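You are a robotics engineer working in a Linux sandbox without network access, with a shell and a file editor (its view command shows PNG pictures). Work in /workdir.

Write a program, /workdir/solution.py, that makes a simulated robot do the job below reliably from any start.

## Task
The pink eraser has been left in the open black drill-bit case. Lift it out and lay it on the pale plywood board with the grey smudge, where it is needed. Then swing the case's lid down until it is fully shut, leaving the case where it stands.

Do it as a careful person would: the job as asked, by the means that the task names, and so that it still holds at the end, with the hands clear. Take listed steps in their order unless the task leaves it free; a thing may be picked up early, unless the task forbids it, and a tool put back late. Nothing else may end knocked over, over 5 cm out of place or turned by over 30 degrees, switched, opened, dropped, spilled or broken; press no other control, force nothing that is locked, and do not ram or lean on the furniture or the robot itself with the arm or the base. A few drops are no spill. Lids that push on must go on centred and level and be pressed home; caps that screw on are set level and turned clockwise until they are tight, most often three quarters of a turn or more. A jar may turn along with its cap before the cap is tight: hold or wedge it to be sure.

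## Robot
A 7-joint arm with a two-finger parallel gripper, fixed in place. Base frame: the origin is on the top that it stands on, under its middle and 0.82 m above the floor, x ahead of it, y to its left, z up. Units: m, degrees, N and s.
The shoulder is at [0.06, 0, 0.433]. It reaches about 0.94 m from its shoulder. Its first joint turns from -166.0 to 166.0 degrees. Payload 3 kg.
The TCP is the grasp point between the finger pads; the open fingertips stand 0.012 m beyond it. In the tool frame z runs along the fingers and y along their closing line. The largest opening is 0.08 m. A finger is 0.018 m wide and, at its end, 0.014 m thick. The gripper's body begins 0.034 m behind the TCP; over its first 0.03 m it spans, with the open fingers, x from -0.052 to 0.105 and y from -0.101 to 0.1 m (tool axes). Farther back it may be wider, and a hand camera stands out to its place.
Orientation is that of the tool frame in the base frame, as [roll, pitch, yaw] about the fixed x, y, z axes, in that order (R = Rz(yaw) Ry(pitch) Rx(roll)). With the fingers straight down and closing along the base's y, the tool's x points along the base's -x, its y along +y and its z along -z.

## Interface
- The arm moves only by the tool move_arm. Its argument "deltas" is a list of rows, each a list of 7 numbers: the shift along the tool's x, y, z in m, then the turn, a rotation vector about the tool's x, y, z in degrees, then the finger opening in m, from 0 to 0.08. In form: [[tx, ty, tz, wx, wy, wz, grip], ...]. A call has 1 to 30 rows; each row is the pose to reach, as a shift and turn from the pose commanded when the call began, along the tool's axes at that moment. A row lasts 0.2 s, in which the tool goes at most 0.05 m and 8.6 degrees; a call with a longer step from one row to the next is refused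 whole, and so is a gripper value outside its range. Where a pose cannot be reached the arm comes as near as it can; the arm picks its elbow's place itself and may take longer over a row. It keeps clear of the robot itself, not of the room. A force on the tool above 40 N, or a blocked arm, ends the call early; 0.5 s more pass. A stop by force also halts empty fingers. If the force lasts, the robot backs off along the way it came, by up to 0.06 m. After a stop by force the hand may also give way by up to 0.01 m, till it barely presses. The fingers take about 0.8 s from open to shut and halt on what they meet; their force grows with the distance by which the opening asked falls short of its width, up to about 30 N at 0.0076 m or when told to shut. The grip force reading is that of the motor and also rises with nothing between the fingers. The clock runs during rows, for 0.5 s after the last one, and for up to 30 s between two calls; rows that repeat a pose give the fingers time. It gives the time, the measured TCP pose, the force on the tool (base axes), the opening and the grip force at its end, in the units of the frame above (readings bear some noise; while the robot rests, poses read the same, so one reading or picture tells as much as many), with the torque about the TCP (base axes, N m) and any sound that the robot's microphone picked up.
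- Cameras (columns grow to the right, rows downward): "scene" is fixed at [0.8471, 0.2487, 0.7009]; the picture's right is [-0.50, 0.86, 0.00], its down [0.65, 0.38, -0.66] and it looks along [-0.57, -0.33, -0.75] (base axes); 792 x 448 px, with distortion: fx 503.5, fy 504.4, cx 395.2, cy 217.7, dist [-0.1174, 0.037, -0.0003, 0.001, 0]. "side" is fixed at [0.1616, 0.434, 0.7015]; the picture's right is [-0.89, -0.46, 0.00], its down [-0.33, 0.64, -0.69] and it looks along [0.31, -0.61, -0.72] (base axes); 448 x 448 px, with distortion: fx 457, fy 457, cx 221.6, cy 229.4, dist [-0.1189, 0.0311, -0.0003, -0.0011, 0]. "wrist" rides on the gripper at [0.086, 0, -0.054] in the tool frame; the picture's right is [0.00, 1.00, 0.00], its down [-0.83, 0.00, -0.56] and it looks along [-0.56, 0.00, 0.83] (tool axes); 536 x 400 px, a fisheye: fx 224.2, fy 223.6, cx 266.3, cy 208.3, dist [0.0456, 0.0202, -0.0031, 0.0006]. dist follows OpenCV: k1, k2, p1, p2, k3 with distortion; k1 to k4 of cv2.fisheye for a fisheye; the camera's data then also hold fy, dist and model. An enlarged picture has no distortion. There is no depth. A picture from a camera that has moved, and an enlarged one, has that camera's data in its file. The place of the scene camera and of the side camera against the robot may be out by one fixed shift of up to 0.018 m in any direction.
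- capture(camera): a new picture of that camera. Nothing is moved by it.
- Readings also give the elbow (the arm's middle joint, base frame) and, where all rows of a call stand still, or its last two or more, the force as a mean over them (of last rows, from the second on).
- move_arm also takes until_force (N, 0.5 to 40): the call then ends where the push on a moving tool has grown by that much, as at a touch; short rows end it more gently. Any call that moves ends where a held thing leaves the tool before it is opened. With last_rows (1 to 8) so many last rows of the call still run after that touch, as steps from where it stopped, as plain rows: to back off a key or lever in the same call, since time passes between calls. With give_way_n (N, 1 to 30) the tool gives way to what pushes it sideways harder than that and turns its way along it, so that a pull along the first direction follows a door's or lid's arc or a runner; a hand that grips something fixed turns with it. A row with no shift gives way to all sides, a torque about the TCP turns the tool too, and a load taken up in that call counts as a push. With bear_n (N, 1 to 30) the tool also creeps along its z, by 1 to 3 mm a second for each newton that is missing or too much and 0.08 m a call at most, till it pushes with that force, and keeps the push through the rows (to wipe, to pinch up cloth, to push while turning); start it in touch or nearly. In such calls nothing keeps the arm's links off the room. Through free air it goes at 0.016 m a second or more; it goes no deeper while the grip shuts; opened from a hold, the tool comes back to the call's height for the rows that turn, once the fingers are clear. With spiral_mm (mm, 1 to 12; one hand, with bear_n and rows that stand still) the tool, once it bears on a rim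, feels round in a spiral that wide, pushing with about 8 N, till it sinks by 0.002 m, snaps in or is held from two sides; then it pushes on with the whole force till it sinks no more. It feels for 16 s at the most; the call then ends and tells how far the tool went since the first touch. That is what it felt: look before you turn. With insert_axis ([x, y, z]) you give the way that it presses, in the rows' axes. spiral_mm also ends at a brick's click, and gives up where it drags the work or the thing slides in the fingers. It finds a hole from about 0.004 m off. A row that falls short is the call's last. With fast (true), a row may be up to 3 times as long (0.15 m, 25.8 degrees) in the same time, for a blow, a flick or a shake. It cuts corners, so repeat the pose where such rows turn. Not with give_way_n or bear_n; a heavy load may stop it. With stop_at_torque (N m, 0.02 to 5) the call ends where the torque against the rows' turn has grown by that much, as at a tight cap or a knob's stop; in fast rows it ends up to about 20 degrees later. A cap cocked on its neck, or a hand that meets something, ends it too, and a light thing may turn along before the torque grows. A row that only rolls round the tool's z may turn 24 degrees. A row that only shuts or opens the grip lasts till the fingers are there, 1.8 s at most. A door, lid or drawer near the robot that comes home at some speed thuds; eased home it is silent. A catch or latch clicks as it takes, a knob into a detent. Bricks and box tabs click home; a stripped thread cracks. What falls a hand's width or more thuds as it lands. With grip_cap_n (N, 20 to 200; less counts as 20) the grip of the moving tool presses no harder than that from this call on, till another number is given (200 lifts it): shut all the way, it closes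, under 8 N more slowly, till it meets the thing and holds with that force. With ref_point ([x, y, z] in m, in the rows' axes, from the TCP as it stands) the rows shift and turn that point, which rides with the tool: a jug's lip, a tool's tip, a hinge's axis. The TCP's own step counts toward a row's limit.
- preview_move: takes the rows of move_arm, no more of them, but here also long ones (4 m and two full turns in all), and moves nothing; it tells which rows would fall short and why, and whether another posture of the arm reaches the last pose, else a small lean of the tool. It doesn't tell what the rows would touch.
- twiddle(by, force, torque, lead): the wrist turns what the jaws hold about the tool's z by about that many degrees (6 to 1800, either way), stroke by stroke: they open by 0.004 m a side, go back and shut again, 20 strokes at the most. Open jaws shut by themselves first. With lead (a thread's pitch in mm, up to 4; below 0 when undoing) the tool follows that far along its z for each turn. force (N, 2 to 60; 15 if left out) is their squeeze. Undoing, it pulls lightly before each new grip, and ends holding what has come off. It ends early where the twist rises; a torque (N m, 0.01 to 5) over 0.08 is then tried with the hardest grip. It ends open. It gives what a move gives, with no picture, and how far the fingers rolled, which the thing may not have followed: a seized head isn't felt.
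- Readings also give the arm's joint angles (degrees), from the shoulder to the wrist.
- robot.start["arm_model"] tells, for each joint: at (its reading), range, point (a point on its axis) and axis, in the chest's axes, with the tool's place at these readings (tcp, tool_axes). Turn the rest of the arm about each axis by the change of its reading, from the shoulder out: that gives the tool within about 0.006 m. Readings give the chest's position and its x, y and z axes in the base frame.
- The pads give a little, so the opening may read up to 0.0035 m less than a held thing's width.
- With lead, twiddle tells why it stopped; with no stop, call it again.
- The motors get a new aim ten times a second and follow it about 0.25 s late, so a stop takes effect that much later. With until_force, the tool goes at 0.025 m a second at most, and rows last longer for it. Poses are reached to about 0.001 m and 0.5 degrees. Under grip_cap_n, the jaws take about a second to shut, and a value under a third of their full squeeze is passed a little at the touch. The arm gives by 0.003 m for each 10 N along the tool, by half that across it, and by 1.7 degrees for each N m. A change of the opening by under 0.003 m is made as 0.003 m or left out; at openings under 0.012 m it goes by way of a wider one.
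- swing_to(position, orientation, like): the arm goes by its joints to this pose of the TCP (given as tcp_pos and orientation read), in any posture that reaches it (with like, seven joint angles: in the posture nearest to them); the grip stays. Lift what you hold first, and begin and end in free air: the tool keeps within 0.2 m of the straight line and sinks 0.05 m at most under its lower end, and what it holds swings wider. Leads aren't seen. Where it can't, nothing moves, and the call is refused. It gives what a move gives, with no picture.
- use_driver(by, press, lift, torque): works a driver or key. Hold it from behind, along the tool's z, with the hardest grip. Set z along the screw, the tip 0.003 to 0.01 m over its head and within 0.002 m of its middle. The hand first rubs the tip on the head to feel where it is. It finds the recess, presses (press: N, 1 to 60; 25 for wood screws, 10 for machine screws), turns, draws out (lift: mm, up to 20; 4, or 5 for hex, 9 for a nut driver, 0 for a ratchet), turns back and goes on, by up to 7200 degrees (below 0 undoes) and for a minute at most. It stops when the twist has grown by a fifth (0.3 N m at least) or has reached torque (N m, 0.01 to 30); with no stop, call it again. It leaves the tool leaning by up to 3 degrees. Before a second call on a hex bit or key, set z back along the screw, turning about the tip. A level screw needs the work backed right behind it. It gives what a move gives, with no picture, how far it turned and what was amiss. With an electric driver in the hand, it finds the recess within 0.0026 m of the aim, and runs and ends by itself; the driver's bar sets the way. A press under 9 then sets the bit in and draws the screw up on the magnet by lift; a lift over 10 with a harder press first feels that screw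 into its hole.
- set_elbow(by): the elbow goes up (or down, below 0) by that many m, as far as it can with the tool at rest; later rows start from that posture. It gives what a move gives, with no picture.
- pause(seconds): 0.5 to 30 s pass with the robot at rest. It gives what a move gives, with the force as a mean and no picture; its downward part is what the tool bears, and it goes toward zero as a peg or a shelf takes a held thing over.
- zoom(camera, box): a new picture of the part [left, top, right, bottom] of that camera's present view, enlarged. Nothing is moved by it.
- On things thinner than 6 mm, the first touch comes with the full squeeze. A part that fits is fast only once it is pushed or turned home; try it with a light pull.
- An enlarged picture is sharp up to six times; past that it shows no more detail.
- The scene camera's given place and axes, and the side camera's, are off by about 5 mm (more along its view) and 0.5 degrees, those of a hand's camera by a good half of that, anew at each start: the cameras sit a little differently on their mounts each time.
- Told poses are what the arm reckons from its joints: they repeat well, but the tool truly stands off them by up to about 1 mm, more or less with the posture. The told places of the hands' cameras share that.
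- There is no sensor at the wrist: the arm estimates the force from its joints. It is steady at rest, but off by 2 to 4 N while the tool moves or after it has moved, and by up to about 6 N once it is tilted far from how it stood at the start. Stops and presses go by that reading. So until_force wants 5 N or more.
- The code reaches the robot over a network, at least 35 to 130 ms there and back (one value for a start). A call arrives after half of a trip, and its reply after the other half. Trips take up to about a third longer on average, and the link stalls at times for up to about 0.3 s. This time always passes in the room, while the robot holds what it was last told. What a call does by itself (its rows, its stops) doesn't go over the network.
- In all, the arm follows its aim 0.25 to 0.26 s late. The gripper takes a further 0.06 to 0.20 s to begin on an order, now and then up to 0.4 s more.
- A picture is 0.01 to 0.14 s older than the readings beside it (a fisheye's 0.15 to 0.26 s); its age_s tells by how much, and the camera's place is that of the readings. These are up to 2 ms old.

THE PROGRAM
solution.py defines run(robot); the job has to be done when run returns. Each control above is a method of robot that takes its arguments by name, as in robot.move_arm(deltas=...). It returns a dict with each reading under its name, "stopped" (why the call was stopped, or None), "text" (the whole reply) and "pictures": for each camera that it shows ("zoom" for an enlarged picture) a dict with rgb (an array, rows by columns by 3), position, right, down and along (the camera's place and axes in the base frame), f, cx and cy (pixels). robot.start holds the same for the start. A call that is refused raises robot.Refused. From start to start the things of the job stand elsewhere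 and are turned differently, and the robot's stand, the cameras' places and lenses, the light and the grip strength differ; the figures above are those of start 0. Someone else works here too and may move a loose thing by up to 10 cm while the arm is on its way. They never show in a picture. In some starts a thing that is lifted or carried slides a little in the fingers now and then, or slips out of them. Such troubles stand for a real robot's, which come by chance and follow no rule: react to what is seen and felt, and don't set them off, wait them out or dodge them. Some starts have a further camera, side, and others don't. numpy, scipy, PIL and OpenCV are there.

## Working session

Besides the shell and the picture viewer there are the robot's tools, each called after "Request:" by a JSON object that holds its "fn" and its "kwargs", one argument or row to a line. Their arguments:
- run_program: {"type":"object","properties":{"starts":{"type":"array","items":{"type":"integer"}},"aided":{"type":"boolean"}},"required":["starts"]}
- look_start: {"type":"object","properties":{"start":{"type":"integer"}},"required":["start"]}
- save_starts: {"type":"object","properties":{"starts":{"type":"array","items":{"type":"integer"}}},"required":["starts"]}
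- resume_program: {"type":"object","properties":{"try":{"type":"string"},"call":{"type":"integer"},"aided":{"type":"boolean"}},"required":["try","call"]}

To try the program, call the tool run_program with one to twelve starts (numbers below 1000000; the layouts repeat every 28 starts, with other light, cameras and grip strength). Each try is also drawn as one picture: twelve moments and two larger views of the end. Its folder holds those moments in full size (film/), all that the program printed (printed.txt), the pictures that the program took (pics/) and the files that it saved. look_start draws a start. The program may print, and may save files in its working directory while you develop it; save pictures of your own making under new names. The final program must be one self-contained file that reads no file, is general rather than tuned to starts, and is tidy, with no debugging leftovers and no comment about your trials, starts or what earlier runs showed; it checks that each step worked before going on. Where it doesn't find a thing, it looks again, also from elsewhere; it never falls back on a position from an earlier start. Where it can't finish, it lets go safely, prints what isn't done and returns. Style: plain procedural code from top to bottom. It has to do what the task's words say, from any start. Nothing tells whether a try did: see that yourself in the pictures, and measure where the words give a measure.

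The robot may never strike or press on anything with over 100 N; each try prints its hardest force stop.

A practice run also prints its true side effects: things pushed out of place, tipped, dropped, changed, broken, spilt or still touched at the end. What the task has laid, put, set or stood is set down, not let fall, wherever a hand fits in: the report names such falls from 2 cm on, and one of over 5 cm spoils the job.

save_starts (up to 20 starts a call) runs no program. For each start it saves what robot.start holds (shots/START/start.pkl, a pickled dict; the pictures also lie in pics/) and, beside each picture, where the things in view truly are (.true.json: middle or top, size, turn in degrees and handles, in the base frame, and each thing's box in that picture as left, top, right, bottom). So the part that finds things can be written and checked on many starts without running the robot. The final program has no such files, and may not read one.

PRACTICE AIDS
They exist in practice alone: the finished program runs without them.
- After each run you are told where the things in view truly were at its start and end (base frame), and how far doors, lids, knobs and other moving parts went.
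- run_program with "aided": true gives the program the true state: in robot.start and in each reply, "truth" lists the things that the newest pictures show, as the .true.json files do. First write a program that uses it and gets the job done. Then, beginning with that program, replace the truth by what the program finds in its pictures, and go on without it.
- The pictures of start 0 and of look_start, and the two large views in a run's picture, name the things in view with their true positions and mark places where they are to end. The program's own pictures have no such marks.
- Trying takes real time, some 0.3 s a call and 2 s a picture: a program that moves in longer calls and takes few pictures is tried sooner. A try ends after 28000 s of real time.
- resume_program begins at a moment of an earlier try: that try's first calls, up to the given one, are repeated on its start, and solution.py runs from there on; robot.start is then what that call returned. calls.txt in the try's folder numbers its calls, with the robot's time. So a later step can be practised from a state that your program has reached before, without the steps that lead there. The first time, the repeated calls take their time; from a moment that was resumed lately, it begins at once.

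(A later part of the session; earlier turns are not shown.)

View /workdir/v/m_scene.png

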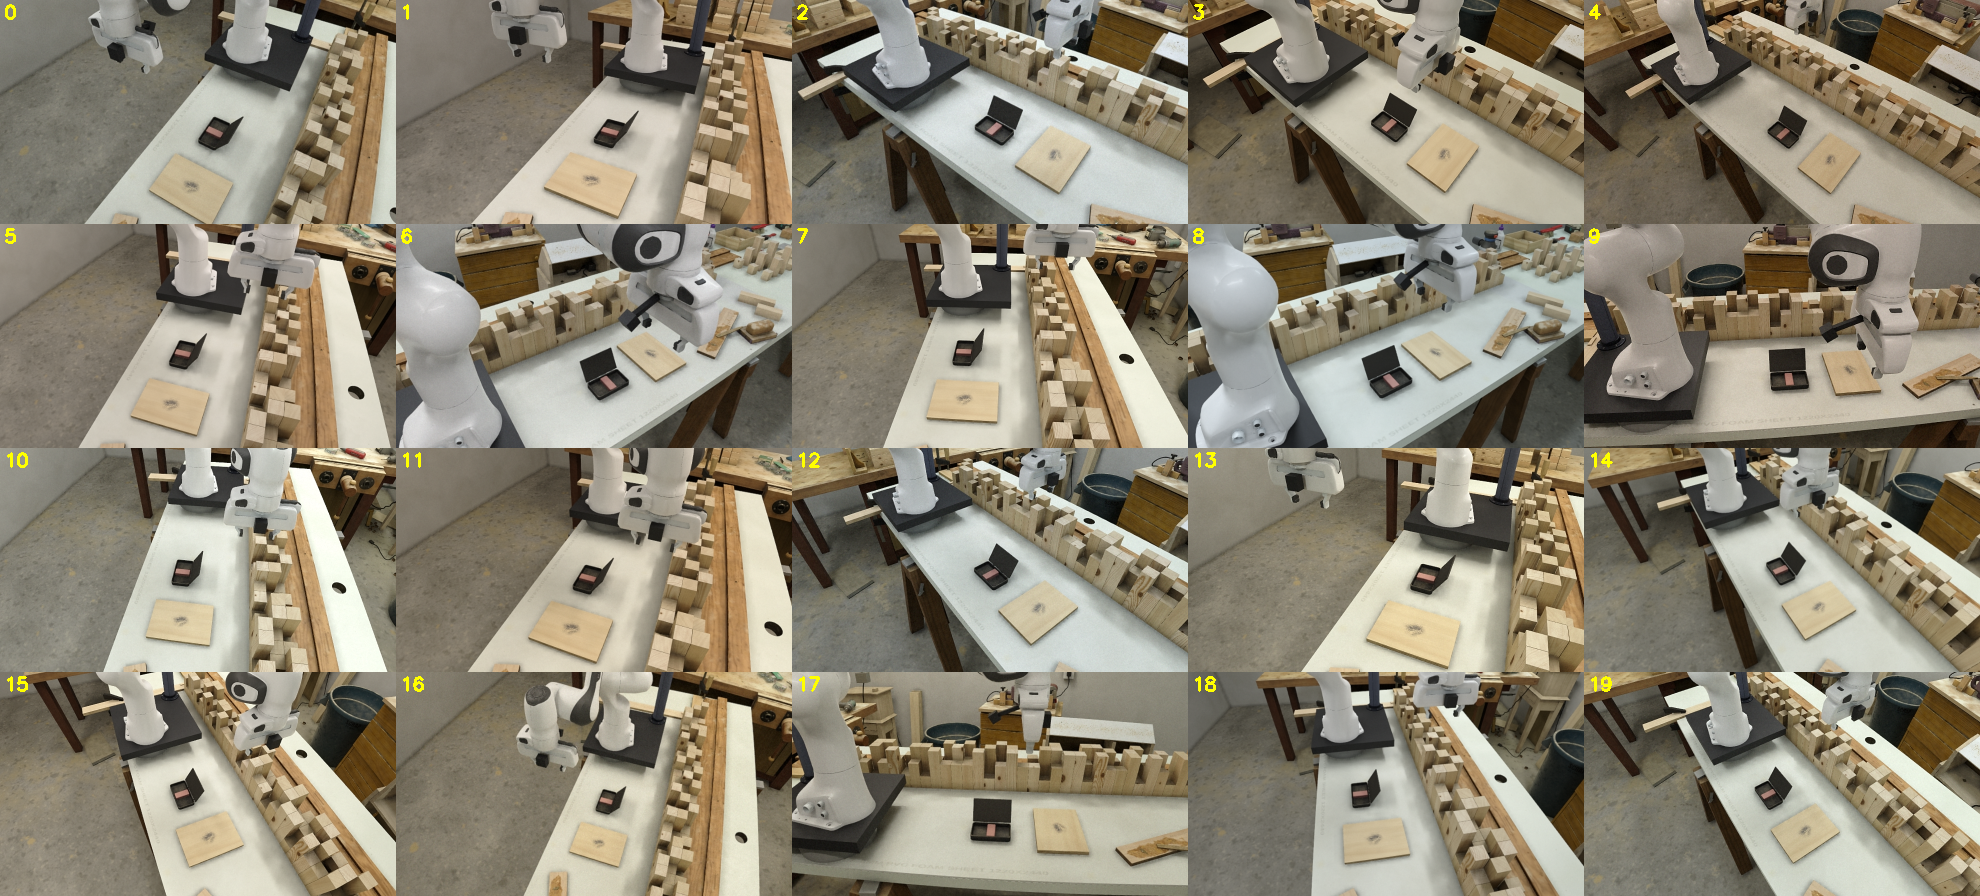

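View /workdir/v/m_wrist.png

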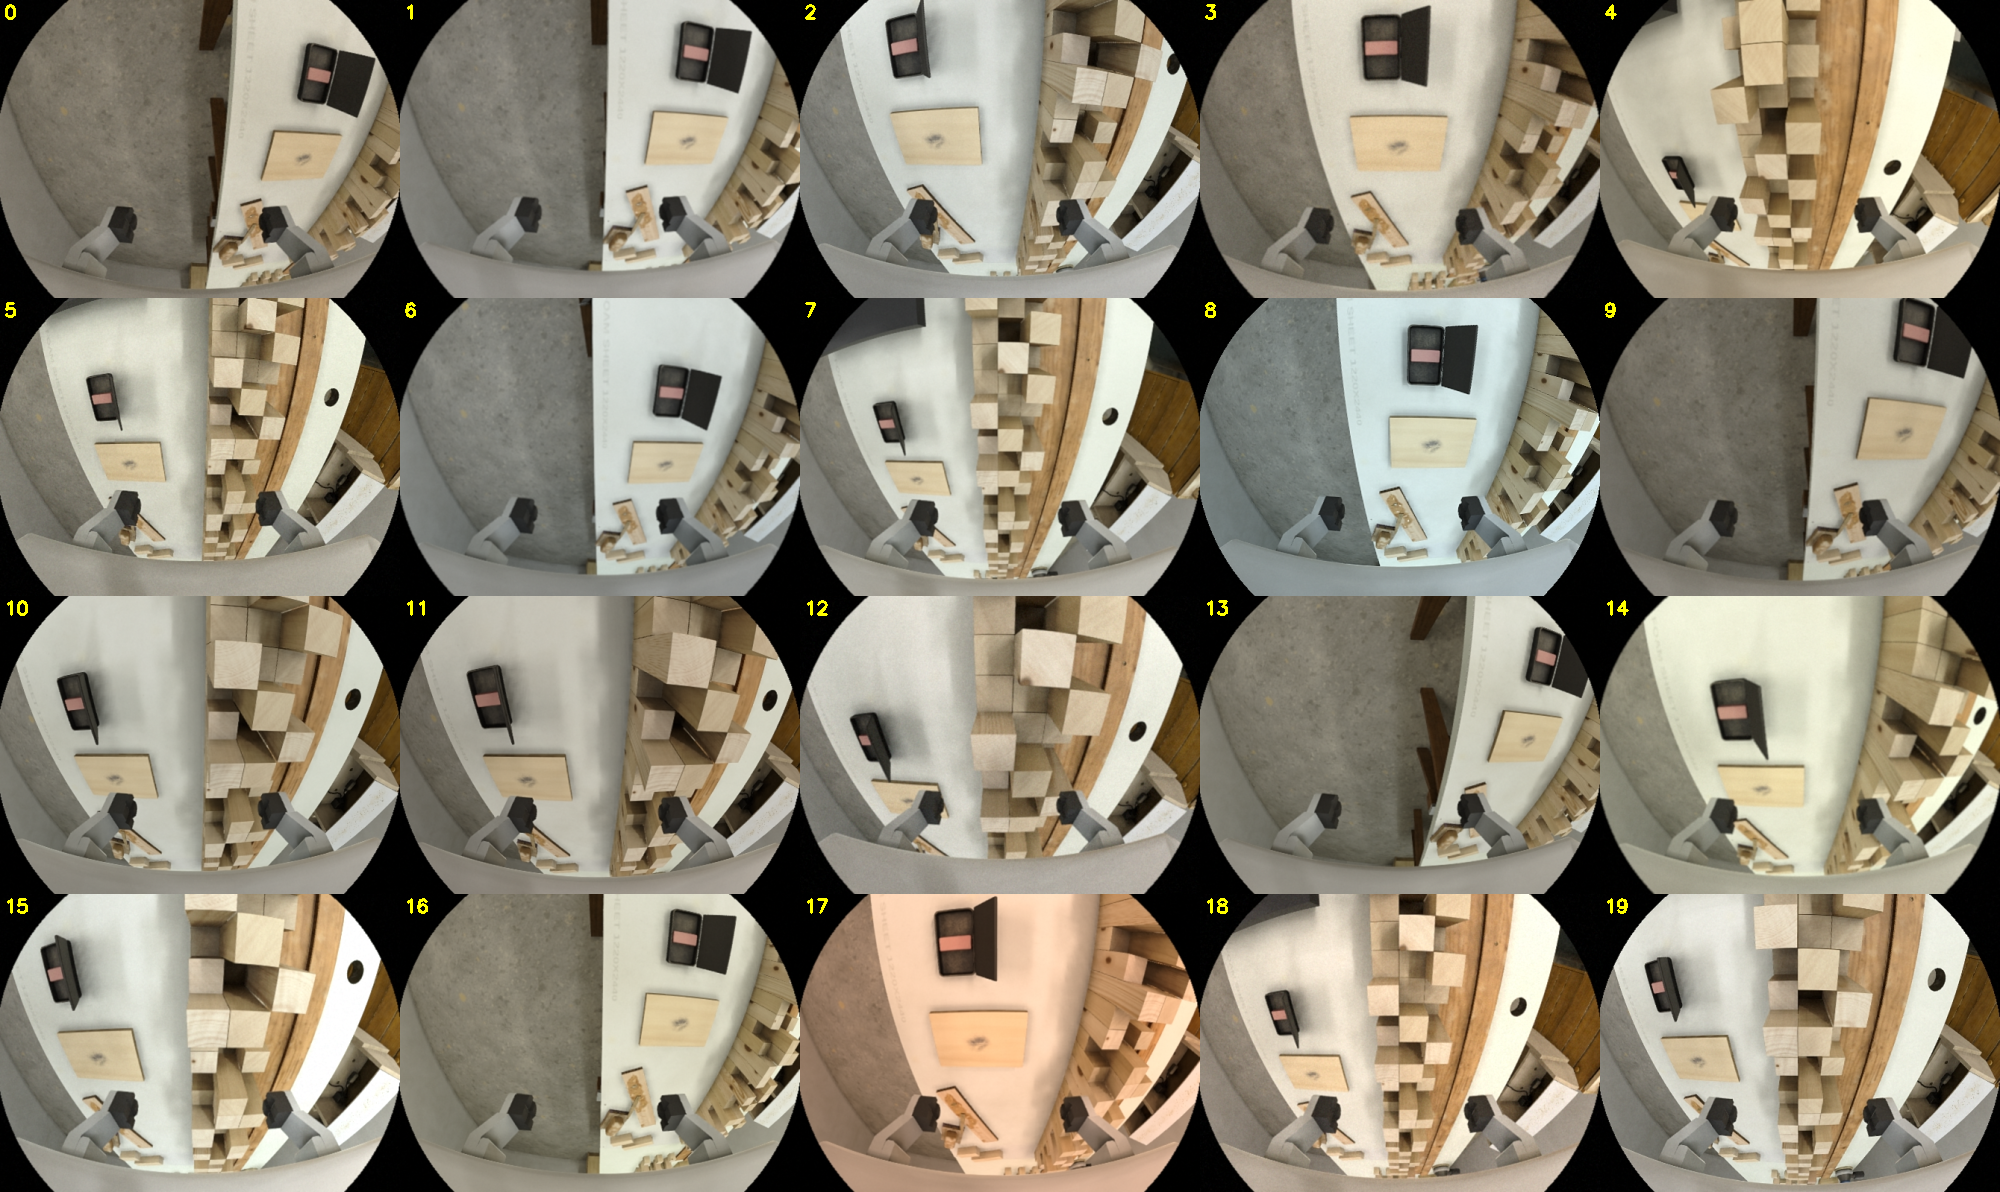

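```bash
cd /workdir; cat > geo.py <<'E'
import numpy as np, cv2, pickle, json, glob
def load(i): return pickle.load(open(f'shots/{i}/start.pkl','rb'))
def K(p): return np.array([[p['f'],0,p['cx']],[0,p.get('fy',p['f']),p['cy']],[0,0,1.]])
def rays(p,uv):
    uv=np.asarray(uv,float).reshape(-1,1,2)
    if p.get('model')=='fisheye': n=cv2.fisheye.undistortPoints(uv,K(p),np.array(p['dist'],float))
    else: n=cv2.undistortPoints(uv,K(p),np.array(p.get('dist',[0]*5),float))
    n=n.reshape(-1,2)
    return n[:,:1]*p['right']+n[:,1:]*p['down']+p['along']
def onplane(p,uv,z):
    r=rays(p,uv); return p['position']+r*((z-p['position'][2])/r[:,2:])
E
python3 -c "
from geo import *
p=load(0)['pictures']['scene']
for z in (0.08,0.09,0.1): print(onplane(p,[(410,110),(580,168),(624,75)],z).round(3))
ims=[]
for i,c in ((3,'wrist'),(8,'wrist'),(17,'wrist'),(9,'scene'),(2,'scene'),(13,'scene')):
    t=[x for x in json.load(open(f'shots/{i}/pics/000_{c}.true.json'))['things'] if x['name']=='pink eraser'][0]['box']
    im=cv2.imread(f'shots/{i}/pics/000_{c}.png'); im=cv2.copyMakeBorder(im,100,100,100,100,0)
    u,v=(t[0]+t[2])//2+110,(t[1]+t[3])//2+95
    ims.append(cv2.resize(im[v-70:v+70,u-70:u+70],None,fx=4,fy=4,interpolation=cv2.INTER_CUBIC))
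cv2.imwrite('v/a.png',np.vstack([np.hstack(ims[:3]),np.hstack(ims[3:])]))
"
cat > solution.py <<'E'
import numpy as np, pickle
from scipy.spatial.transform import Rotation as Rot

def pose(r):
    return np.array(r['tcp_pos']), Rot.from_euler('xyz', r['orientation'], degrees=True)
def down(yaw, lean=0):
    return Rot.from_euler('xyz', [180, 0, yaw], degrees=True) * Rot.from_euler('y', lean, degrees=True)
S = {}
def go(robot, pts, R1, grip, step=0.04, **kw):
    p0, R0 = pose(S['r'])
    w = (R0.inv() * R1).as_rotvec(degrees=True)
    pts = np.vstack([p0, np.reshape(pts, (-1, 3))])
    s = np.r_[0, np.cumsum(np.linalg.norm(np.diff(pts, axis=0), axis=1))]
    n = int(max(1, np.ceil(s[-1] / step), np.ceil(np.linalg.norm(w) / 8)))
    rows = []
    for k in range(1, n + 1):
        q = np.array([np.interp(s[-1] * k / n, s, pts[:, j]) for j in range(3)])
        rows.append([*R0.inv().apply(q - p0), *(w * k / n), grip])
    S['r'] = r = robot.move_arm(deltas=[[float(x) for x in row] for row in rows], **kw)
    print(r['time_s'], r['tcp_pos'], r['orientation'], r['contact_force'], r['grip_width'], r['grasp_force'], r['stopped'], list(r.get('pictures', {})))
    return r
def thing(r, name):
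    return [t for t in r['truth'] if t['name'] == name][0]
def run(robot):
    S['r'] = r = robot.start
    print(r['truth'])
    e = np.array(thing(r, 'pink eraser')['centre']); b = np.array(thing(r, 'plywood layout board')['centre'])
    R = down(-90)
    r = go(robot, [e[0], e[1] - 0.02, 0.22], R, 0.08)
    print(r['text']); print(r.keys())
    print(robot.capture(camera='wrist').keys())
    go(robot, [e[0], e[1] - 0.008, 0.12], R, 0.08)
    robot.capture(camera='wrist')
    z = robot.zoom(camera='wrist', box=[160, 100, 380, 300])
    print(z['text'], {k: v for k, v in z['pictures']['zoom'].items() if k != 'rgb'})
    go(robot, [e[0], e[1] - 0.008, 0.06], R, 0.05)
    robot.capture(camera='wrist')
    go(robot, [e[0], e[1] - 0.008, 0.019], R, 0.05, until_force=8)
    robot.capture(camera='wrist'); robot.capture(camera='scene'); robot.capture(camera='side')
    p = pose(S['r'])[0]
    r = go(robot, p, R, 0.0)
    print(r['text'])
    robot.capture(camera='wrist')
    go(robot, p + [0, 0, 0.035], R, 0.0, step=0.01)
    robot.capture(camera='wrist')
    go(robot, [b[0], b[1] - 0.008, 0.054], R, 0.0, step=0.02)
    robot.capture(camera='wrist')
    r = go(robot, [b[0], b[1] - 0.008, 0.024], R, 0.0, until_force=6)
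    print(r['text'])
    p = pose(S['r'])[0]
    go(robot, p, R, 0.05)
    go(robot, p + [0, 0, 0.1], R, 0.05)
    robot.capture(camera='wrist')
    h = e + [0, 0.033, 0.009]
    go(robot, [h[0], h[1] + 0.06, 0.125], R, 0.03)
    go(robot, [h[0], h[1] + 0.06, 0.075], R, 0.03, until_force=8)
    for y in (0.04, 0.025, 0.01, 0.0, -0.01, -0.02, -0.03):
        r = go(robot, [h[0], h[1] + y, 0.075], R, 0.03, until_force=8)
        r = robot.capture(camera='wrist')
        print(y, thing(r, 'bit case lid'), thing(r, 'drill bit case'))
    go(robot, [h[0], h[1] - 0.03, 0.15], R, 0.03)
    r = robot.capture(camera='wrist')
    print(r['truth'])
E
```

```text
[[ 0.111 -0.145  0.08 ]
 [ 0.103  0.207  0.08 ]
 [-0.257  0.209  0.08 ]]
[[ 0.122 -0.138  0.09 ]
 [ 0.115  0.207  0.09 ]
 [-0.239  0.209  0.09 ]]
[[ 0.134 -0.132  0.1  ]
 [ 0.127  0.208  0.1  ]
 [-0.222  0.21   0.1  ]]
```

View /workdir/v/a.png

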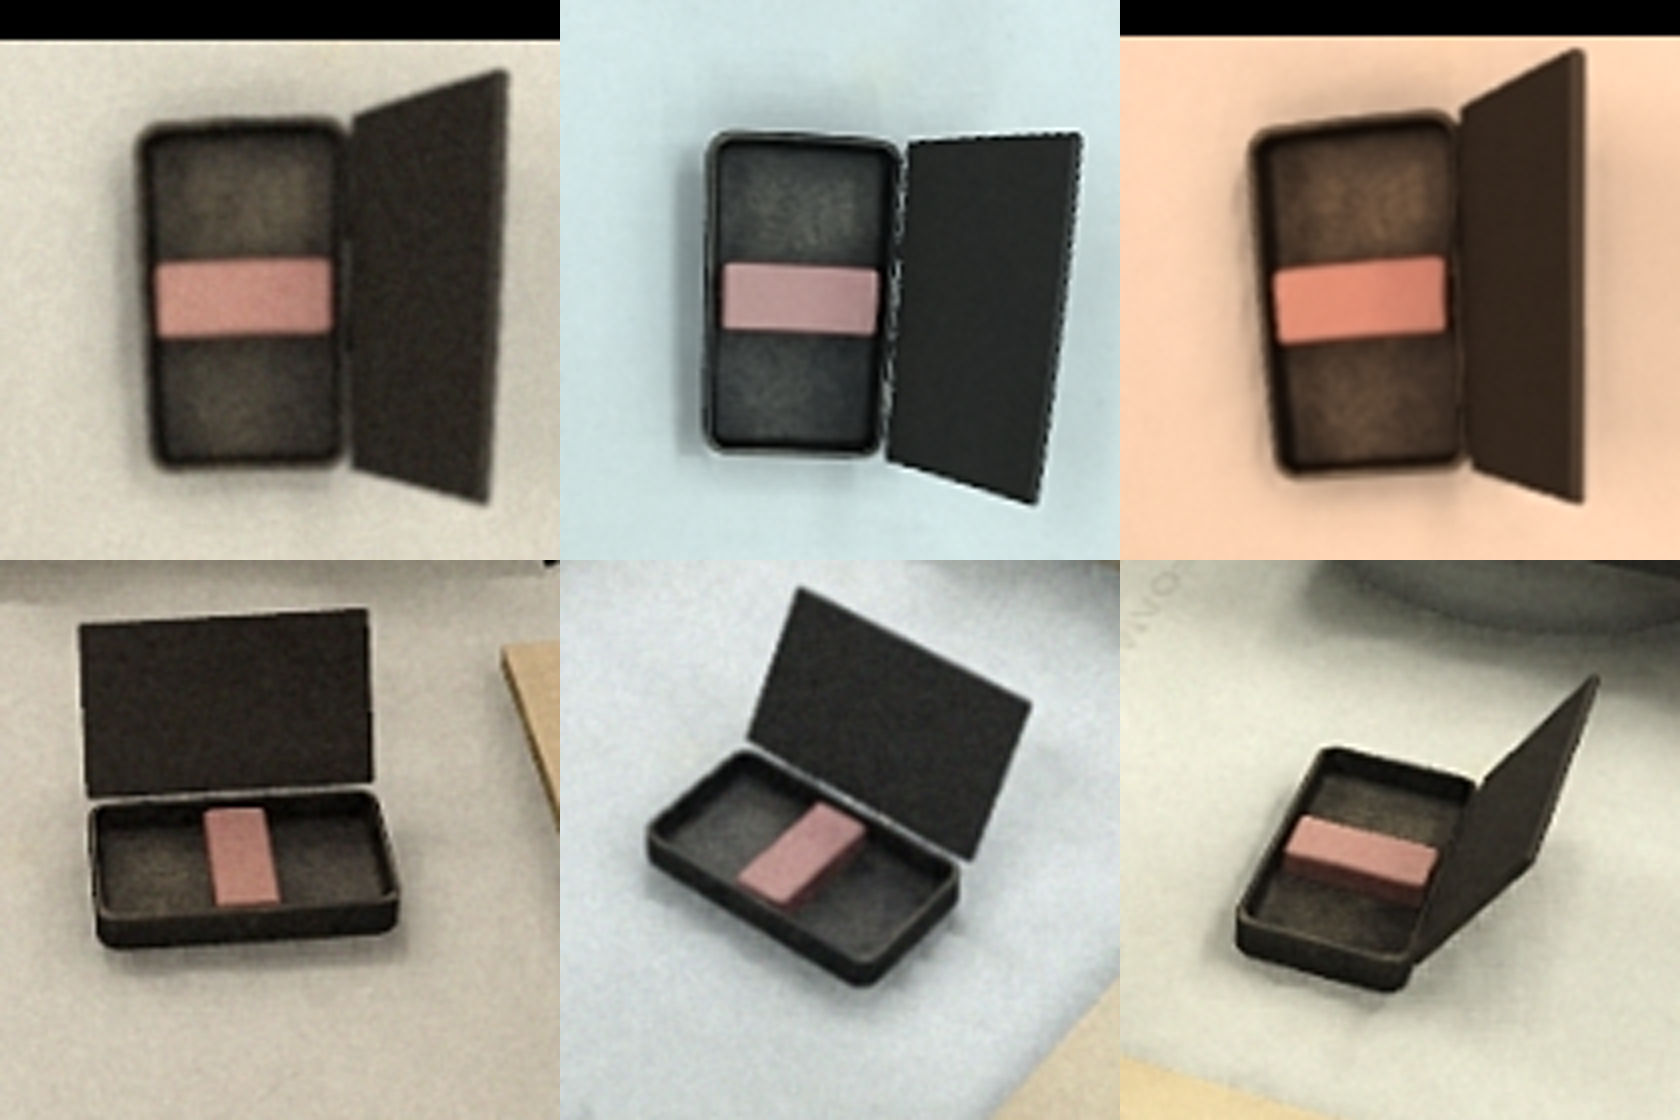

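Request:
{"fn": "run_program", "kwargs": {
  "starts": [0],
  "aided": true
}}

```text
start 0: the program ran to its end; ended at 31 s after 39 calls; force stops 0; side effects: bit case was pushed out of place; picture: runs/003_start0/film.png
truly, at the start (base frame, m): pink eraser middle [0.4, 0.05, 0.011], turned 90.0 degrees; plywood layout board middle [0.6, 0.08, 0.006], turned 90.0 degrees; bit case lid middle [0.4, 0.102, 0.049], turned to 120.2 degrees (shut 0.0, open 120.0); drill bit case middle [0.4, 0.05, 0.01], turned 0.0 degrees
truly, at the end (base frame, m): pink eraser middle [0.601, 0.08, 0.019], turned 90.0 degrees; plywood layout board middle [0.601, 0.081, 0.006], turned 90.0 degrees; bit case lid middle [0.399, 0.025, 0.05], turned to 117.3 degrees (shut 0.0, open 120.0); drill bit case middle [0.399, -0.025, 0.01], turned 0.0 degrees; tall pine block middle [0.456, 0.319, 0.076], turned 90.0 degrees; tall pine block middle [0.337, 0.319, 0.076], turned 90.0 degrees; medium pine block middle [0.417, 0.319, 0.051], turned 90.0 degrees; short pine block middle [0.377, 0.319, 0.025], turned 90.0 degrees; medium pine block middle [0.496, 0.319, 0.051], turned 90.0 degrees; medium pine block middle [0.297, 0.319, 0.051], turned 90.0 degrees; tall pine block middle [0.377, 0.357, 0.076], turned 90.0 degrees; medium pine block middle [0.536, 0.319, 0.051], turned 90.0 degrees; medium pine block middle [0.257, 0.319, 0.051], turned 90.0 degrees; tall pine block middle [0.456, 0.358, 0.076], turned 90.0 degrees; medium pine block middle [0.297, 0.357, 0.051], turned 90.0 degrees; medium pine block middle [0.218, 0.319, 0.051], turned 90.0 degrees
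truly, parts that move: bit case lid turns from 0 (shut) to 120 (open) degrees: 120.2 at the start, 117.3 to 120.2 on the way, 117.3 at the end
.0, 0.019]}
31.0 [0.3998, 0.0531, 0.1507] [-179.7, -0.1, -90.3] [-0.2, -1.7, -1.1] 0.0304 0.0 None []
[{'name': 'pink eraser', 'centre': [0.601, 0.08, 0.019], 'size': [0.055, 0.024, 0.014], 'yaw': 90.0, 'tilt': 0, 'foot_top_z': [0.012, 0.026]}, {'name': 'plywood layout board', 'centre': [0.601, 0.081, 0.006], 'size': [0.2, 0.14, 0.012], 'yaw': 90.0, 'tilt': 0, 'foot_top_z': [0.0, 0.012]}, {'name': 'bit case lid', 'centre': [0.399, 0.025, 0.05], 'handles': [[0.399, 0.041, 0.081]], 'moves': 'turns', 'axis': [-1.0, 0.0, 0.0], 'pivot': [0.399, 0.008, 0.02], 'now': 117.3, 'shut_open': [0.0, 120.0]}, {'name': 'drill bit case', 'centre': [0.399, -0.025, 0.01], 'size': [0.115, 0.066, 0.019], 'yaw': 0.0, 'tilt': 0, 'foot_top_z': [0.0, 0.019]}, {'name': 'tall pine block', 'centre': [0.456, 0.319, 0.076], 'size': [0.038, 0.039, 0.152], 'yaw': 90.0, 'tilt': 0, 'foot_top_z': [0.0, 0.152]}, {'name': 'tall pine block', 'centre': [0.337, 0.319, 0.076], 'size': [0.038, 0.039, 0.152], 'yaw': 90.0, 'tilt': 0, 'foot_top_z': [0.0, 0.152]}, {'name': 'medium pine block', 'centre': [0.417, 0.319, 0.051], 'size': [0.038, 0.039, 0.102], 'yaw': 90.0, 'tilt': 0, 'foot_top_z': [0.0, 0.102]}, {'name': 'short pine block', 'centre': [0.377, 0.319, 0.025], 'size': [0.038, 0.039, 0.051], 'yaw': 90.0, 'tilt': 0, 'foot_top_z': [0.0, 0.051]}, {'name': 'medium pine block', 'centre': [0.496, 0.319, 0.051], 'size': [0.038, 0.039, 0.102], 'yaw': 90.0, 'tilt': 0, 'foot_top_z': [0.0, 0.102]}, {'name': 'medium pine block', 'centre': [0.297, 0.319, 0.051], 'size': [0.038, 0.039, 0.102], 'yaw': 90.0, 'tilt': 0, 'foot_top_z': [0.0, 0.102]}, {'name': 'tall pine block', 'centre':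 [0.377, 0.357, 0.076], 'size': [0.038, 0.039, 0.152], 'yaw': 90.0, 'tilt': 0, 'foot_top_z': [0.0, 0.152]}, {'name': 'medium pine block', 'centre': [0.536, 0.319, 0.051], 'size': [0.038, 0.039, 0.102], 'yaw': 90.0, 'tilt': 0, 'foot_top_z': [0.0, 0.102]}, {'name': 'medium pine block', 'centre': [0.257, 0.319, 0.051], 'size': [0.038, 0.039, 0.102], 'yaw': 90.0, 'tilt': 0, 'foot_top_z': [0.0, 0.102]}, {'name': 'tall pine block', 'centre': [0.456, 0.358, 0.076], 'size': [0.038, 0.039, 0.152], 'yaw': 90.0, 'tilt': 0, 'foot_top_z': [0.0, 0.152]}, {'name': 'medium pine block', 'centre': [0.297, 0.357, 0.051], 'size': [0.038, 0.039, 0.102], 'yaw': 90.0, 'tilt': 0, 'foot_top_z': [0.0, 0.102]}, {'name': 'medium pine block', 'centre': [0.218, 0.319, 0.051], 'size': [0.038, 0.039, 0.102], 'yaw': 90.0, 'tilt': 0, 'foot_top_z': [0.0, 0.102]}]
```

```bash
cd /workdir/runs/003_start0; ls . pics; cut -c1-420 printed.txt | head -70
```

```text
.:
calls.txt
film
film.png
pics
printed.txt
solution.py

pics:
000_scene.json
000_scene.png
000_side.json
000_side.png
000_wrist.json
000_wrist.png
002_wrist.json
002_wrist.png
004_wrist.json
004_wrist.png
005_zoom.json
005_zoom.png
008_wrist.json
008_wrist.png
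010_wrist.json
010_wrist.png
011_scene.json
011_scene.png
012_side.json
012_side.png
014_wrist.json
014_wrist.png
016_wrist.json
016_wrist.png
019_wrist.json
019_wrist.png
023_wrist.json
023_wrist.png
028_wrist.json
028_wrist.png
031_wrist.json
031_wrist.png
033_wrist.json
033_wrist.png
035_wrist.json
035_wrist.png
037_wrist.json
037_wrist.png
039_wrist.json
039_wrist.png
042_wrist.json
042_wrist.png
044_wrist.json
044_wrist.png
[{'name': 'pink eraser', 'centre': [0.4, 0.05, 0.011], 'size': [0.055, 0.024, 0.014], 'yaw': 90.0, 'tilt': 0, 'foot_top_z': [0.004, 0.018]}, {'name': 'plywood layout board', 'centre': [0.6, 0.08, 0.006], 'size': [0.2, 0.14, 0.012], 'yaw': 90.0, 'tilt': 0, 'foot_top_z': [0.0, 0.012]}, {'name': 'bit case lid', 'centre': [0.4, 0.102, 0.049], 'handles': [[0.4, 0.119, 0.079]], 'moves': 'turns', 'axis': [-1.0, 0.0, 0.0], '
3.1 [0.4004, 0.0298, 0.2196] [179.9, -0.2, -90.1] [1.0, -1.2, 0.1] 0.08 0.1 None []
time_s: 3.1
tcp_pos: [0.4004, 0.0298, 0.2196]
orientation: [179.9, -0.2, -90.1]
contact_force: [1.0, -1.2, 0.1]
wrist_torque: [-0.09, -0.21, -0.05]
grip_width: 0.08
grasp_force: 0.1
joint angles: [-2.7, -7.4, 8.6, 166.7, 2.7, 20.8, -86.6]
elbow: [0.1011, 0.0099, 0.7572]
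joints allow a turn about the tool's z of: [250.0, -130.0]
chest position: [-0.0, 0.0001, 0.4329]
chest axes: [[1.0, 0.0, 0.0], [0.0, 1.0, 0.0], [0.0, 0.0, 1.0]]
dict_keys(['stopped', 'text', 'time_s', 'tcp_pos', 'orientation', 'contact_force', 'wrist_torque', 'grip_width', 'grasp_force', 'joint angles', 'elbow', "joints allow a turn about the tool's z of", 'chest position', 'chest axes', 'truth', 'pictures'])
dict_keys(['stopped', 'text', 'taken', 'truth', 'pictures'])
4.3 [0.4001, 0.0424, 0.121] [-179.9, -0.1, -89.8] [1.6, 0.9, -1.0] 0.08 0.1 None []
2.11 times; it has an f, cx and cy of its own {'position': array([ 0.3996, -0.0434,  0.1756]), 'right': array([-1.e+00, -5.e-03,  4.e-04]), 'down': array([-0.004 ,  0.8272,  0.5618]), 'along': array([-0.0031,  0.5618, -0.8273]), 'f': 472.5, 'cx': 257.4, 'cy': 290.6, 'age_s': 0.196}
5.5 [0.4001, 0.0421, 0.0599] [179.9, 0.4, -90.2] [-0.2, 0.1, 0.1] 0.0499 0.1 None []
7.8 [0.3997, 0.0419, 0.0187] [-180.0, 0.1, -89.9] [1.6, 0.4, 0.1] 0.0499 0.0 None []
9.2 [0.3996, 0.0419, 0.0188] [-179.7, -0.3, -90.0] [0.7, 0.1, 0.8] 0.0214 30.0 None []
time_s: 9.2
tcp_pos: [0.3996, 0.0419, 0.0188]
orientation: [-179.7, -0.3, -90.0]
contact_force: [0.7, 0.1, 0.8]
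wrist_torque: [-0.23, -0.02, 0.09]
grip_width: 0.0214
grasp_force: 30.0
joint angles: [10.3, 41.1, -5.3, 153.2, -12.5, -14.8, -71.6]
elbow: [0.3268, 0.0409, 0.6169]
joints allow a turn about the tool's z of: [280.0, -200.0]
chest position: [-0.0, 0.0001, 0.4329]
chest axes: [[1.0, 0.0, 0.0], [0.0, 1.0, 0.0], [0.0, 0.0, 1.0]]
10.6 [0.3999, 0.0421, 0.0528] [180.0, 0.1, -89.9] [1.4, 0.2, -0.3] 0.0214 29.8 None []
13.4 [0.5997, 0.0716, 0.054] [179.8, 0.1, -90.0] [1.3, -0.4, -0.8] 0.0214 29.4 None []
15.4 [0.6009, 0.0718, 0.0266] [179.9, 0.1, -89.9] [1.5, -0.5, 0.4] 0.0214 29.9 stopped in row 1: the force on the tool changed by as much as was asked; the commanded pose now lies on the row's line, as far along as the tool got []
time_s: 15.4
tcp_pos: [0.6009, 0.0718, 0.0266]
orientation: [179.9, 0.1, -89.9]
contact_force: [1.5, -0.5, 0.4]
wrist_torque: [-0.05, 0.05, 0.08]
grip_width: 0.0214
grasp_force: 29.9
joint angles: [2.5, 47.2, 3.6, 119.1, -10.6, 14.0, -74.9]
elbow: [0.3471, 0.0181, 0.587]
joints allow a turn about the tool's z of: [240.0, -170.0]
chest position: [-0.0, 0.0001, 0.4329]
chest axes: [[1.0, 0.0, 0.0], [0.0, 1.0, 0.0], [0.0, 0.0, 1.0]]
stopped in row 1: the force on the tool changed by as much as was asked; the commanded pose now lies on the row's line, as far along as the tool got
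16.7 [0.6007, 0.0714, 0.0263] [-180.0, -0.3, -90.3] [0.1, -0.9, 0.7] 0.0506 0.1 None []
17.8 [0.6, 0.0716, 0.1265] [180.0, 0.1, -89.7] [-0.6, -0.5, 1.9] 0.0506 0.0 None []
19.7 [0.4007, 0.144, 0.1248] [-179.9, -0.1, -90.4] [1.1, -1.7, -1.9] 0.0304 0.1 None []
22.2 [0.3997, 0.1428, 0.0754] [179.9, -0.1, -89.9] [0.7, -0.3, 0.0] 0.0304 0.1 None []
23.6 [0.4004, 0.1236, 0.0752] [179.9, -0.1, -89.9] [-0.6, 0.5, -0.8] 0.0304 0.1 None []
0.04 {'name': 'bit case lid', 'centre': [0.4, 0.095, 0.05], 'handles': [[0.4, 0.112, 0.079]], 'moves': 'turns', 'axis': [-1.0, 0.0, 0.0], 'pivot': [0.4, 0.077, 0.02], 'now': 119.3, 'shut_open': [0.0, 120.0]} {'name': 'drill bit case', 'centre': [0.4, 0.044, 0.01], 'size': [0.115, 0.066, 0.019], 'yaw': 0.0, 'tilt': 0, 'foot_top_z': [0.0, 0.019]}
24.8 [0.3999, 0.1082, 0.0749] [-179.9, 0.6, -89.9] [-0.2, 0.4, 0.8] 0.0304 0.0 None []
0.025 {'name': 'bit case lid', 'centre': [0.4, 0.08, 0.05], 'handles': [[0.4, 0.096, 0.08]], 'moves': 'turns', 'axis': [-1.0, 0.0, 0.0], 'pivot': [0.4, 0.062, 0.02], 'now': 118.4, 'shut_open': [0.0, 120.0]} {'name': 'drill bit case', 'centre': [0.4, 0.029, 0.01], 'size': [0.115, 0.066, 0.019], 'yaw': 0.0, 'tilt': 0, 'foot_top_z': [0.0, 0.019]}
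26.0 [0.4, 0.0931, 0.0751] [179.9, -0.1, -90.3] [0.6, -1.0, -0.4] 0.0304 0.1 None []
0.01 {'name': 'bit case lid', 'centre': [0.4, 0.066, 0.05], 'handles': [[0.4, 0.082, 0.08]], 'moves': 'turns', 'axis': [-1.0, 0.01, 0.0], 'pivot': [0.4, 0.048, 0.02], 'now': 117.9, 'shut_open': [0.0, 120.0]} {'name': 'drill bit case', 'centre': [0.4, 0.015, 0.01], 'size': [0.115, 0.066, 0.019], 'yaw': 0.0, 'tilt': 0, 'foot_top_z': [0.0, 0.019]}
27.0 [0.3999, 0.0827, 0.0753] [179.9, -0.1, -89.8] [0.7, -0.2, -0.7] 0.0304 0.1 None []
0.0 {'name': 'bit case lid', 'centre': [0.4, 0.056, 0.05], 'handles': [[0.4, 0.071, 0.081]], 'moves': 'turns', 'axis': [-1.0, 0.0, 0.0], 'pivot': [0.4, 0.038, 0.02], 'now': 117.3, 'shut_open': [0.0, 120.0]} {'name': 'drill bit case', 'centre': [0.4, 0.005, 0.01], 'size': [0.115, 0.066, 0.019], 'yaw': 0.0, 'tilt': 0, 'foot_top_z': [0.0, 0.019]}
28.0 [0.4005, 0.0727, 0.0749] [179.9, -0.1, -89.8] [1.7, 1.3, -0.9] 0.0304 0.1 None []
-0.01 {'name': 'bit case lid', 'centre': [0.4, 0.046, 0.05], 'handles': [[0.4, 0.061, 0.081]], 'moves': 'turns', 'axis': [-1.0, 0.0, 0.0], 'pivot': [0.4, 0.028, 0.02], 'now': 117.3, 'shut_open': [0.0, 120.0]} {'name': 'drill bit case', 'centre': [0.4, -0.005, 0.01], 'size': [0.115, 0.066, 0.019], 'yaw': 0.0, 'tilt': 0, 'foot_top_z': [0.0, 0.019]}
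29.0 [0.3995, 0.0631, 0.0746] [-179.6, 0.2, -90.3] [0.8, 0.0, 0.2] 0.0304 0.1 None []
-0.02 {'name': 'bit case lid', 'centre': [0.399, 0.035, 0.05], 'handles': [[0.399, 0.051, 0.08]], 'moves': 'turns', 'axis': [-1.0, 0.0, 0.0], 'pivot': [0.399, 0.017, 0.02], 'now': 118.1, 'shut_open': [0.0, 120.0]} {'name': 'drill bit case', 'centre': [0.399, -0.016, 0.01], 'size': [0.115, 0.066, 0.019], 'yaw': 0.0, 'tilt': 0, 'foot_top_z': [0.0, 0.019]}
30.0 [0.4002, 0.053, 0.0746] [179.9, -0.1, -89.8] [1.5, -1.6, -0.3] 0.0304 0.1 None []
-0.03 {'name': 'bit case lid', 'centre': [0.399, 0.026, 0.05], 'handles': [[0.399, 0.041, 0.08]], 'moves': 'turns', 'axis': [-1.0, 0.0, 0.0], 'pivot': [0.399, 0.008, 0.02], 'now': 117.6, 'shut_open': [0.0, 120.0]} {'name': 'drill bit case', 'centre': [0.399, -0.025, 0.01], 'size': [0.115, 0.066, 0.019], 'yaw': 0.0, 'tilt': 0, 'foot_top_z': [0.0, 0.019]}
31.0 [0.3998, 0.0531, 0.1507] [-179.7, -0.1, -90.3] [-0.2, -1.7, -1.1] 0.0304 0.0 None []
[{'name': 'pink eraser', 'centre': [0.601, 0.08, 0.019], 'size': [0.055, 0.024, 0.014], 'yaw': 90.0, 'tilt': 0, 'foot_top_z': [0.012, 0.026]}, {'name': 'plywood layout board', 'centre': [0.601, 0.081, 0.006], 'size': [0.2, 0.14, 0.012], 'yaw': 90.0, 'tilt': 0, 'foot_top_z': [0.0, 0.012]}, {'name': 'bit case lid', 'centre': [0.399, 0.025, 0.05], 'handles': [[0.399, 0.041, 0.081]], 'moves': 'turns', 'axis': [-1.0, 0.0,
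```

View /workdir/runs/003_start0/film.png

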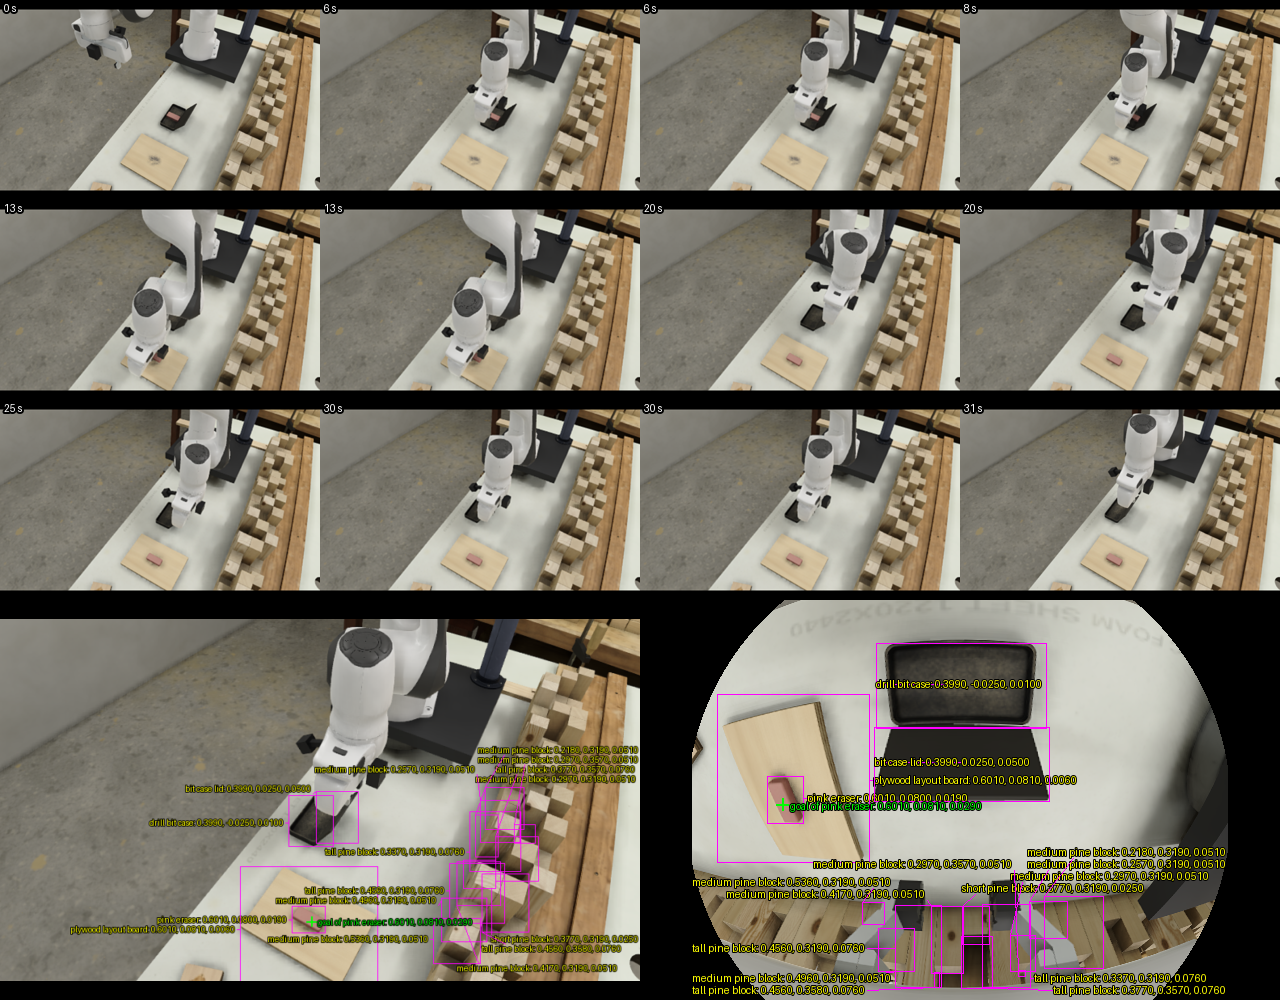

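```bash
cd /workdir; cut -c1-150 runs/003_start0/calls.txt | sed -n 15,28p; python3 - <<'E'
s=open('solution.py').read()
open('head.py','w').write(s[:s.index('def run(robot)')])
E
cat head.py > solution.py; cat >> solution.py <<'E'
def show(robot, tag):
    r = robot.capture(camera='wrist')
    l = thing(r, 'bit case lid'); c = thing(r, 'drill bit case')
    print('   ', tag, l['now'], l['pivot'], c['centre'], c['yaw'], c['tilt'])
def run(robot):
    S['r'] = r = robot.start
    R = down(-90)
    h = np.array([0.4, 0.083, 0.02])
    go(robot, [h[0], h[1] + 0.06, 0.125], R, 0.03)
    go(robot, [h[0], h[1] + 0.06, 0.075], R, 0.03)
    def at(a, r=0.069):
        a = np.radians(a)
        return h + [0, -r * np.cos(a) + 0.010, r * np.sin(a) + 0.002]
    prev = 126
    go(robot, at(126), R, 0.03, step=0.005)
    for a in (118, 110, 100, 90, 80, 70, 60, 45):
        r = go(robot, [at(x) for x in np.linspace(prev, a, 5)], R, 0.03, step=0.003)
        prev = a
        show(robot, a)
    go(robot, [h[0], h[1] - 0.03, 0.15], R, 0.03)
    show(robot, 'end')
E
```

```text
15 10.6 s capture
16 13.4 s move_arm
17 13.4 s capture
18 15.4 s move_arm
19 16.7 s move_arm
20 17.8 s move_arm
21 17.9 s capture
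22 19.7 s move_arm
23 22.2 s move_arm
24 23.6 s move_arm
25 23.6 s capture
26 24.8 s move_arm
27 24.8 s capture
28 26.0 s move_arm
```

Request:
{"fn": "resume_program", "kwargs": {
  "try": "runs/003_start0",
  "call": 22,
  "aided": true
}}

```text
start 0: the program ran to its end; ended at 36 s after 21 calls; force stops 0; side effects: none; picture: runs/004_start0/film.png
truly, at the start (base frame, m): pink eraser middle [0.4, 0.05, 0.011], turned 90.0 degrees; plywood layout board middle [0.6, 0.08, 0.006], turned 90.0 degrees; bit case lid middle [0.4, 0.102, 0.049], turned to 120.2 degrees (shut 0.0, open 120.0); drill bit case middle [0.4, 0.05, 0.01], turned 0.0 degrees
truly, at the end (base frame, m): pink eraser middle [0.601, 0.08, 0.019], turned 90.0 degrees; plywood layout board middle [0.601, 0.081, 0.006], turned 90.0 degrees; bit case lid middle [0.4, 0.05, 0.043], turned to 37.5 degrees (shut 0.0, open 120.0); drill bit case middle [0.4, 0.044, 0.01], turned 0.0 degrees; tall pine block middle [0.456, 0.319, 0.076], turned 90.0 degrees; tall pine block middle [0.337, 0.319, 0.076], turned 90.0 degrees; medium pine block middle [0.417, 0.319, 0.051], turned 90.0 degrees; short pine block middle [0.377, 0.319, 0.025], turned 90.0 degrees; medium pine block middle [0.496, 0.319, 0.051], turned 90.0 degrees; medium pine block middle [0.297, 0.319, 0.051], turned 90.0 degrees; tall pine block middle [0.377, 0.357, 0.076], turned 90.0 degrees; medium pine block middle [0.536, 0.319, 0.051], turned 90.0 degrees; medium pine block middle [0.257, 0.319, 0.051], turned 90.0 degrees; tall pine block middle [0.456, 0.358, 0.076], turned 90.0 degrees; medium pine block middle [0.297, 0.357, 0.051], turned 90.0 degrees; medium pine block middle [0.218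, 0.319, 0.051], turned 90.0 degrees
truly, parts that move: bit case lid turns from 0 (shut) to 120 (open) degrees: 120.2 at the start, 37.5 to 120.2 on the way, 37.5 at the end
20.4 [0.3997, 0.1441, 0.1254] [180.0, -0.1, -89.8] [0.5, -0.8, -1.1] 0.0304 0.1 None []
21.4 [0.4002, 0.1424, 0.0742] [179.8, 0.3, -89.9] [-0.1, 0.9, -0.6] 0.0304 0.2 None []
22.3 [0.3998, 0.1337, 0.0782] [-179.9, -0.1, -89.9] [-0.2, 0.6, -0.7] 0.0304 0.1 None []
23.7 [0.3998, 0.1256, 0.0831] [-179.9, -0.1, -90.3] [-0.3, 0.9, -1.4] 0.0304 0.2 None []
    118 117.2 [0.4, 0.081, 0.02] [0.4, 0.048, 0.01] 0.0 0
25.1 [0.4004, 0.1169, 0.0871] [-179.9, -0.1, -89.9] [0.4, 0.7, -0.2] 0.0304 0.1 None []
    110 111.4 [0.4, 0.079, 0.02] [0.4, 0.046, 0.01] 0.0 0
26.7 [0.4001, 0.1044, 0.0899] [179.8, 0.4, -89.9] [0.1, -0.9, -1.6] 0.0304 0.1 None []
    100 101.6 [0.4, 0.078, 0.02] [0.4, 0.045, 0.01] 0.0 0
28.3 [0.4, 0.093, 0.0909] [-179.9, -0.1, -90.3] [2.1, 0.4, -1.0] 0.0304 0.0 None []
    90 92.2 [0.4, 0.077, 0.02] [0.4, 0.044, 0.01] 0.0 0
29.9 [0.3996, 0.081, 0.0897] [-179.9, -0.1, -89.8] [1.1, -0.8, -0.3] 0.0304 0.1 None []
    80 80.9 [0.4, 0.077, 0.02] [0.4, 0.044, 0.01] 0.0 0
31.6 [0.4004, 0.0699, 0.0866] [-179.9, -0.1, -89.8] [-0.1, -0.9, -1.0] 0.0304 0.0 None []
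    70 69.3 [0.4, 0.077, 0.02] [0.4, 0.044, 0.01] 0.0 0
33.1 [0.3995, 0.0587, 0.0823] [179.8, 0.4, -90.1] [0.3, 2.2, 0.3] 0.0304 0.1 None []
    60 56.7 [0.4, 0.077, 0.02] [0.4, 0.044, 0.01] 0.0 0
35.1 [0.4004, 0.043, 0.0704] [180.0, 0.0, -90.2] [3.1, 0.5, -0.3] 0.0304 0.1 None []
    45 37.5 [0.4, 0.077, 0.02] [0.4, 0.044, 0.01] 0.0 0
36.4 [0.4002, 0.054, 0.1505] [-179.9, -0.1, -90.2] [1.4, -0.2, -0.5] 0.0304 0.0 None []
    end 37.5 [0.4, 0.077, 0.02] [0.4, 0.044, 0.01] 0.0 0
```

```bash
cd /workdir; sed -i "s/^    print(r\['time_s'\], r\['tcp_pos'\]/    if S.get('v') or r['stopped']: print(r['time_s'], r['tcp_pos']/" head.py; cat >> head.py <<'E'
def show(robot, tag):
    r = robot.capture(camera='wrist')
    l = thing(r, 'bit case lid'); c = thing(r, 'drill bit case')
    print('   ', tag, l['now'], l['pivot'], c['centre'], c['yaw'], c['tilt'])
    return np.array(l['pivot']), l['now']
def path(robot, poses, grip, **kw):
    p0, R0 = pose(S['r'])
    rows = [[*R0.inv().apply(p - p0), *(R0.inv() * R).as_rotvec(degrees=True), grip] for p, R in poses]
    S['r'] = r = robot.move_arm(deltas=[[float(x) for x in row] for row in rows], **kw)
    if S.get('v') or r['stopped']: print(r['time_s'], r['tcp_pos'], r['orientation'], r['contact_force'], r['grip_width'], r['grasp_force'], r['stopped'])
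    return r
E
cat head.py > solution.py; cat >> solution.py <<'E'
def edge(h, a, r=0.069):
    a = np.radians(a)
    return h + [0, -r * np.cos(a), r * np.sin(a)]
def pinch(robot, h, a0, a1, n=12):
    def P(a, r): return edge(h, a, r), Rot.from_euler('x', 90 - a, degrees=True) * down(180)
    go(robot, *P(a0, 0.11), 0.03)
    go(robot, *P(a0, 0.063), 0.03, step=0.015)
    r = go(robot, *P(a0, 0.063), 0.0)
    print('grip', r['grip_width'], r['grasp_force'], r['contact_force'])
    show(robot, 'gripped')
    r = path(robot, [P(a, 0.063) for a in np.linspace(a0, a1, n + 1)[1:]], 0.0)
    print('grip', r['grip_width'], r['grasp_force'], r['contact_force'], r['joint angles'])
    show(robot, 'turned')
    go(robot, *P(a1, 0.063), 0.03)
    go(robot, *P(a1, 0.11), 0.03, step=0.015)
    go(robot, h + [0, 0, 0.12], down(180), 0.03)
    return show(robot, 'pinch done')
def run(robot):
    S['r'] = r = robot.start
    R = down(-90)
    h = np.array([0.4, 0.083, 0.02])
    for name, grip, d0, d1, n in (('arc', 0.0, .01, .01, 12), ('steep', 0.0, .022, .007, 12), ('steep fast', 0.0, .022, .007, 6), ('flat', 0.0, .005, .012, 12), ('steep slow', 0.0, .022, .007, 30)):
        def at(a):
            return edge(h, a) + [0, 0.010, 0.012 - np.interp(a, [95, 126], [d1, d0])]
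        go(robot, [h[0], h[1] + 0.06, 0.125], R, grip)
        go(robot, at(128), R, grip, step=0.02)
        path(robot, [(at(a), R) for a in np.linspace(128, 75, n + 1)[1:]], grip)
        go(robot, [h[0], h[1], 0.14], R, grip)
        h0 = h
        h, a = show(robot, name)
        print(name, 'slid', h - h0)
        h, a = pinch(robot, h, a, 120)
    pinch(robot, h, a, 60)
E
```

```text
(no output)
```

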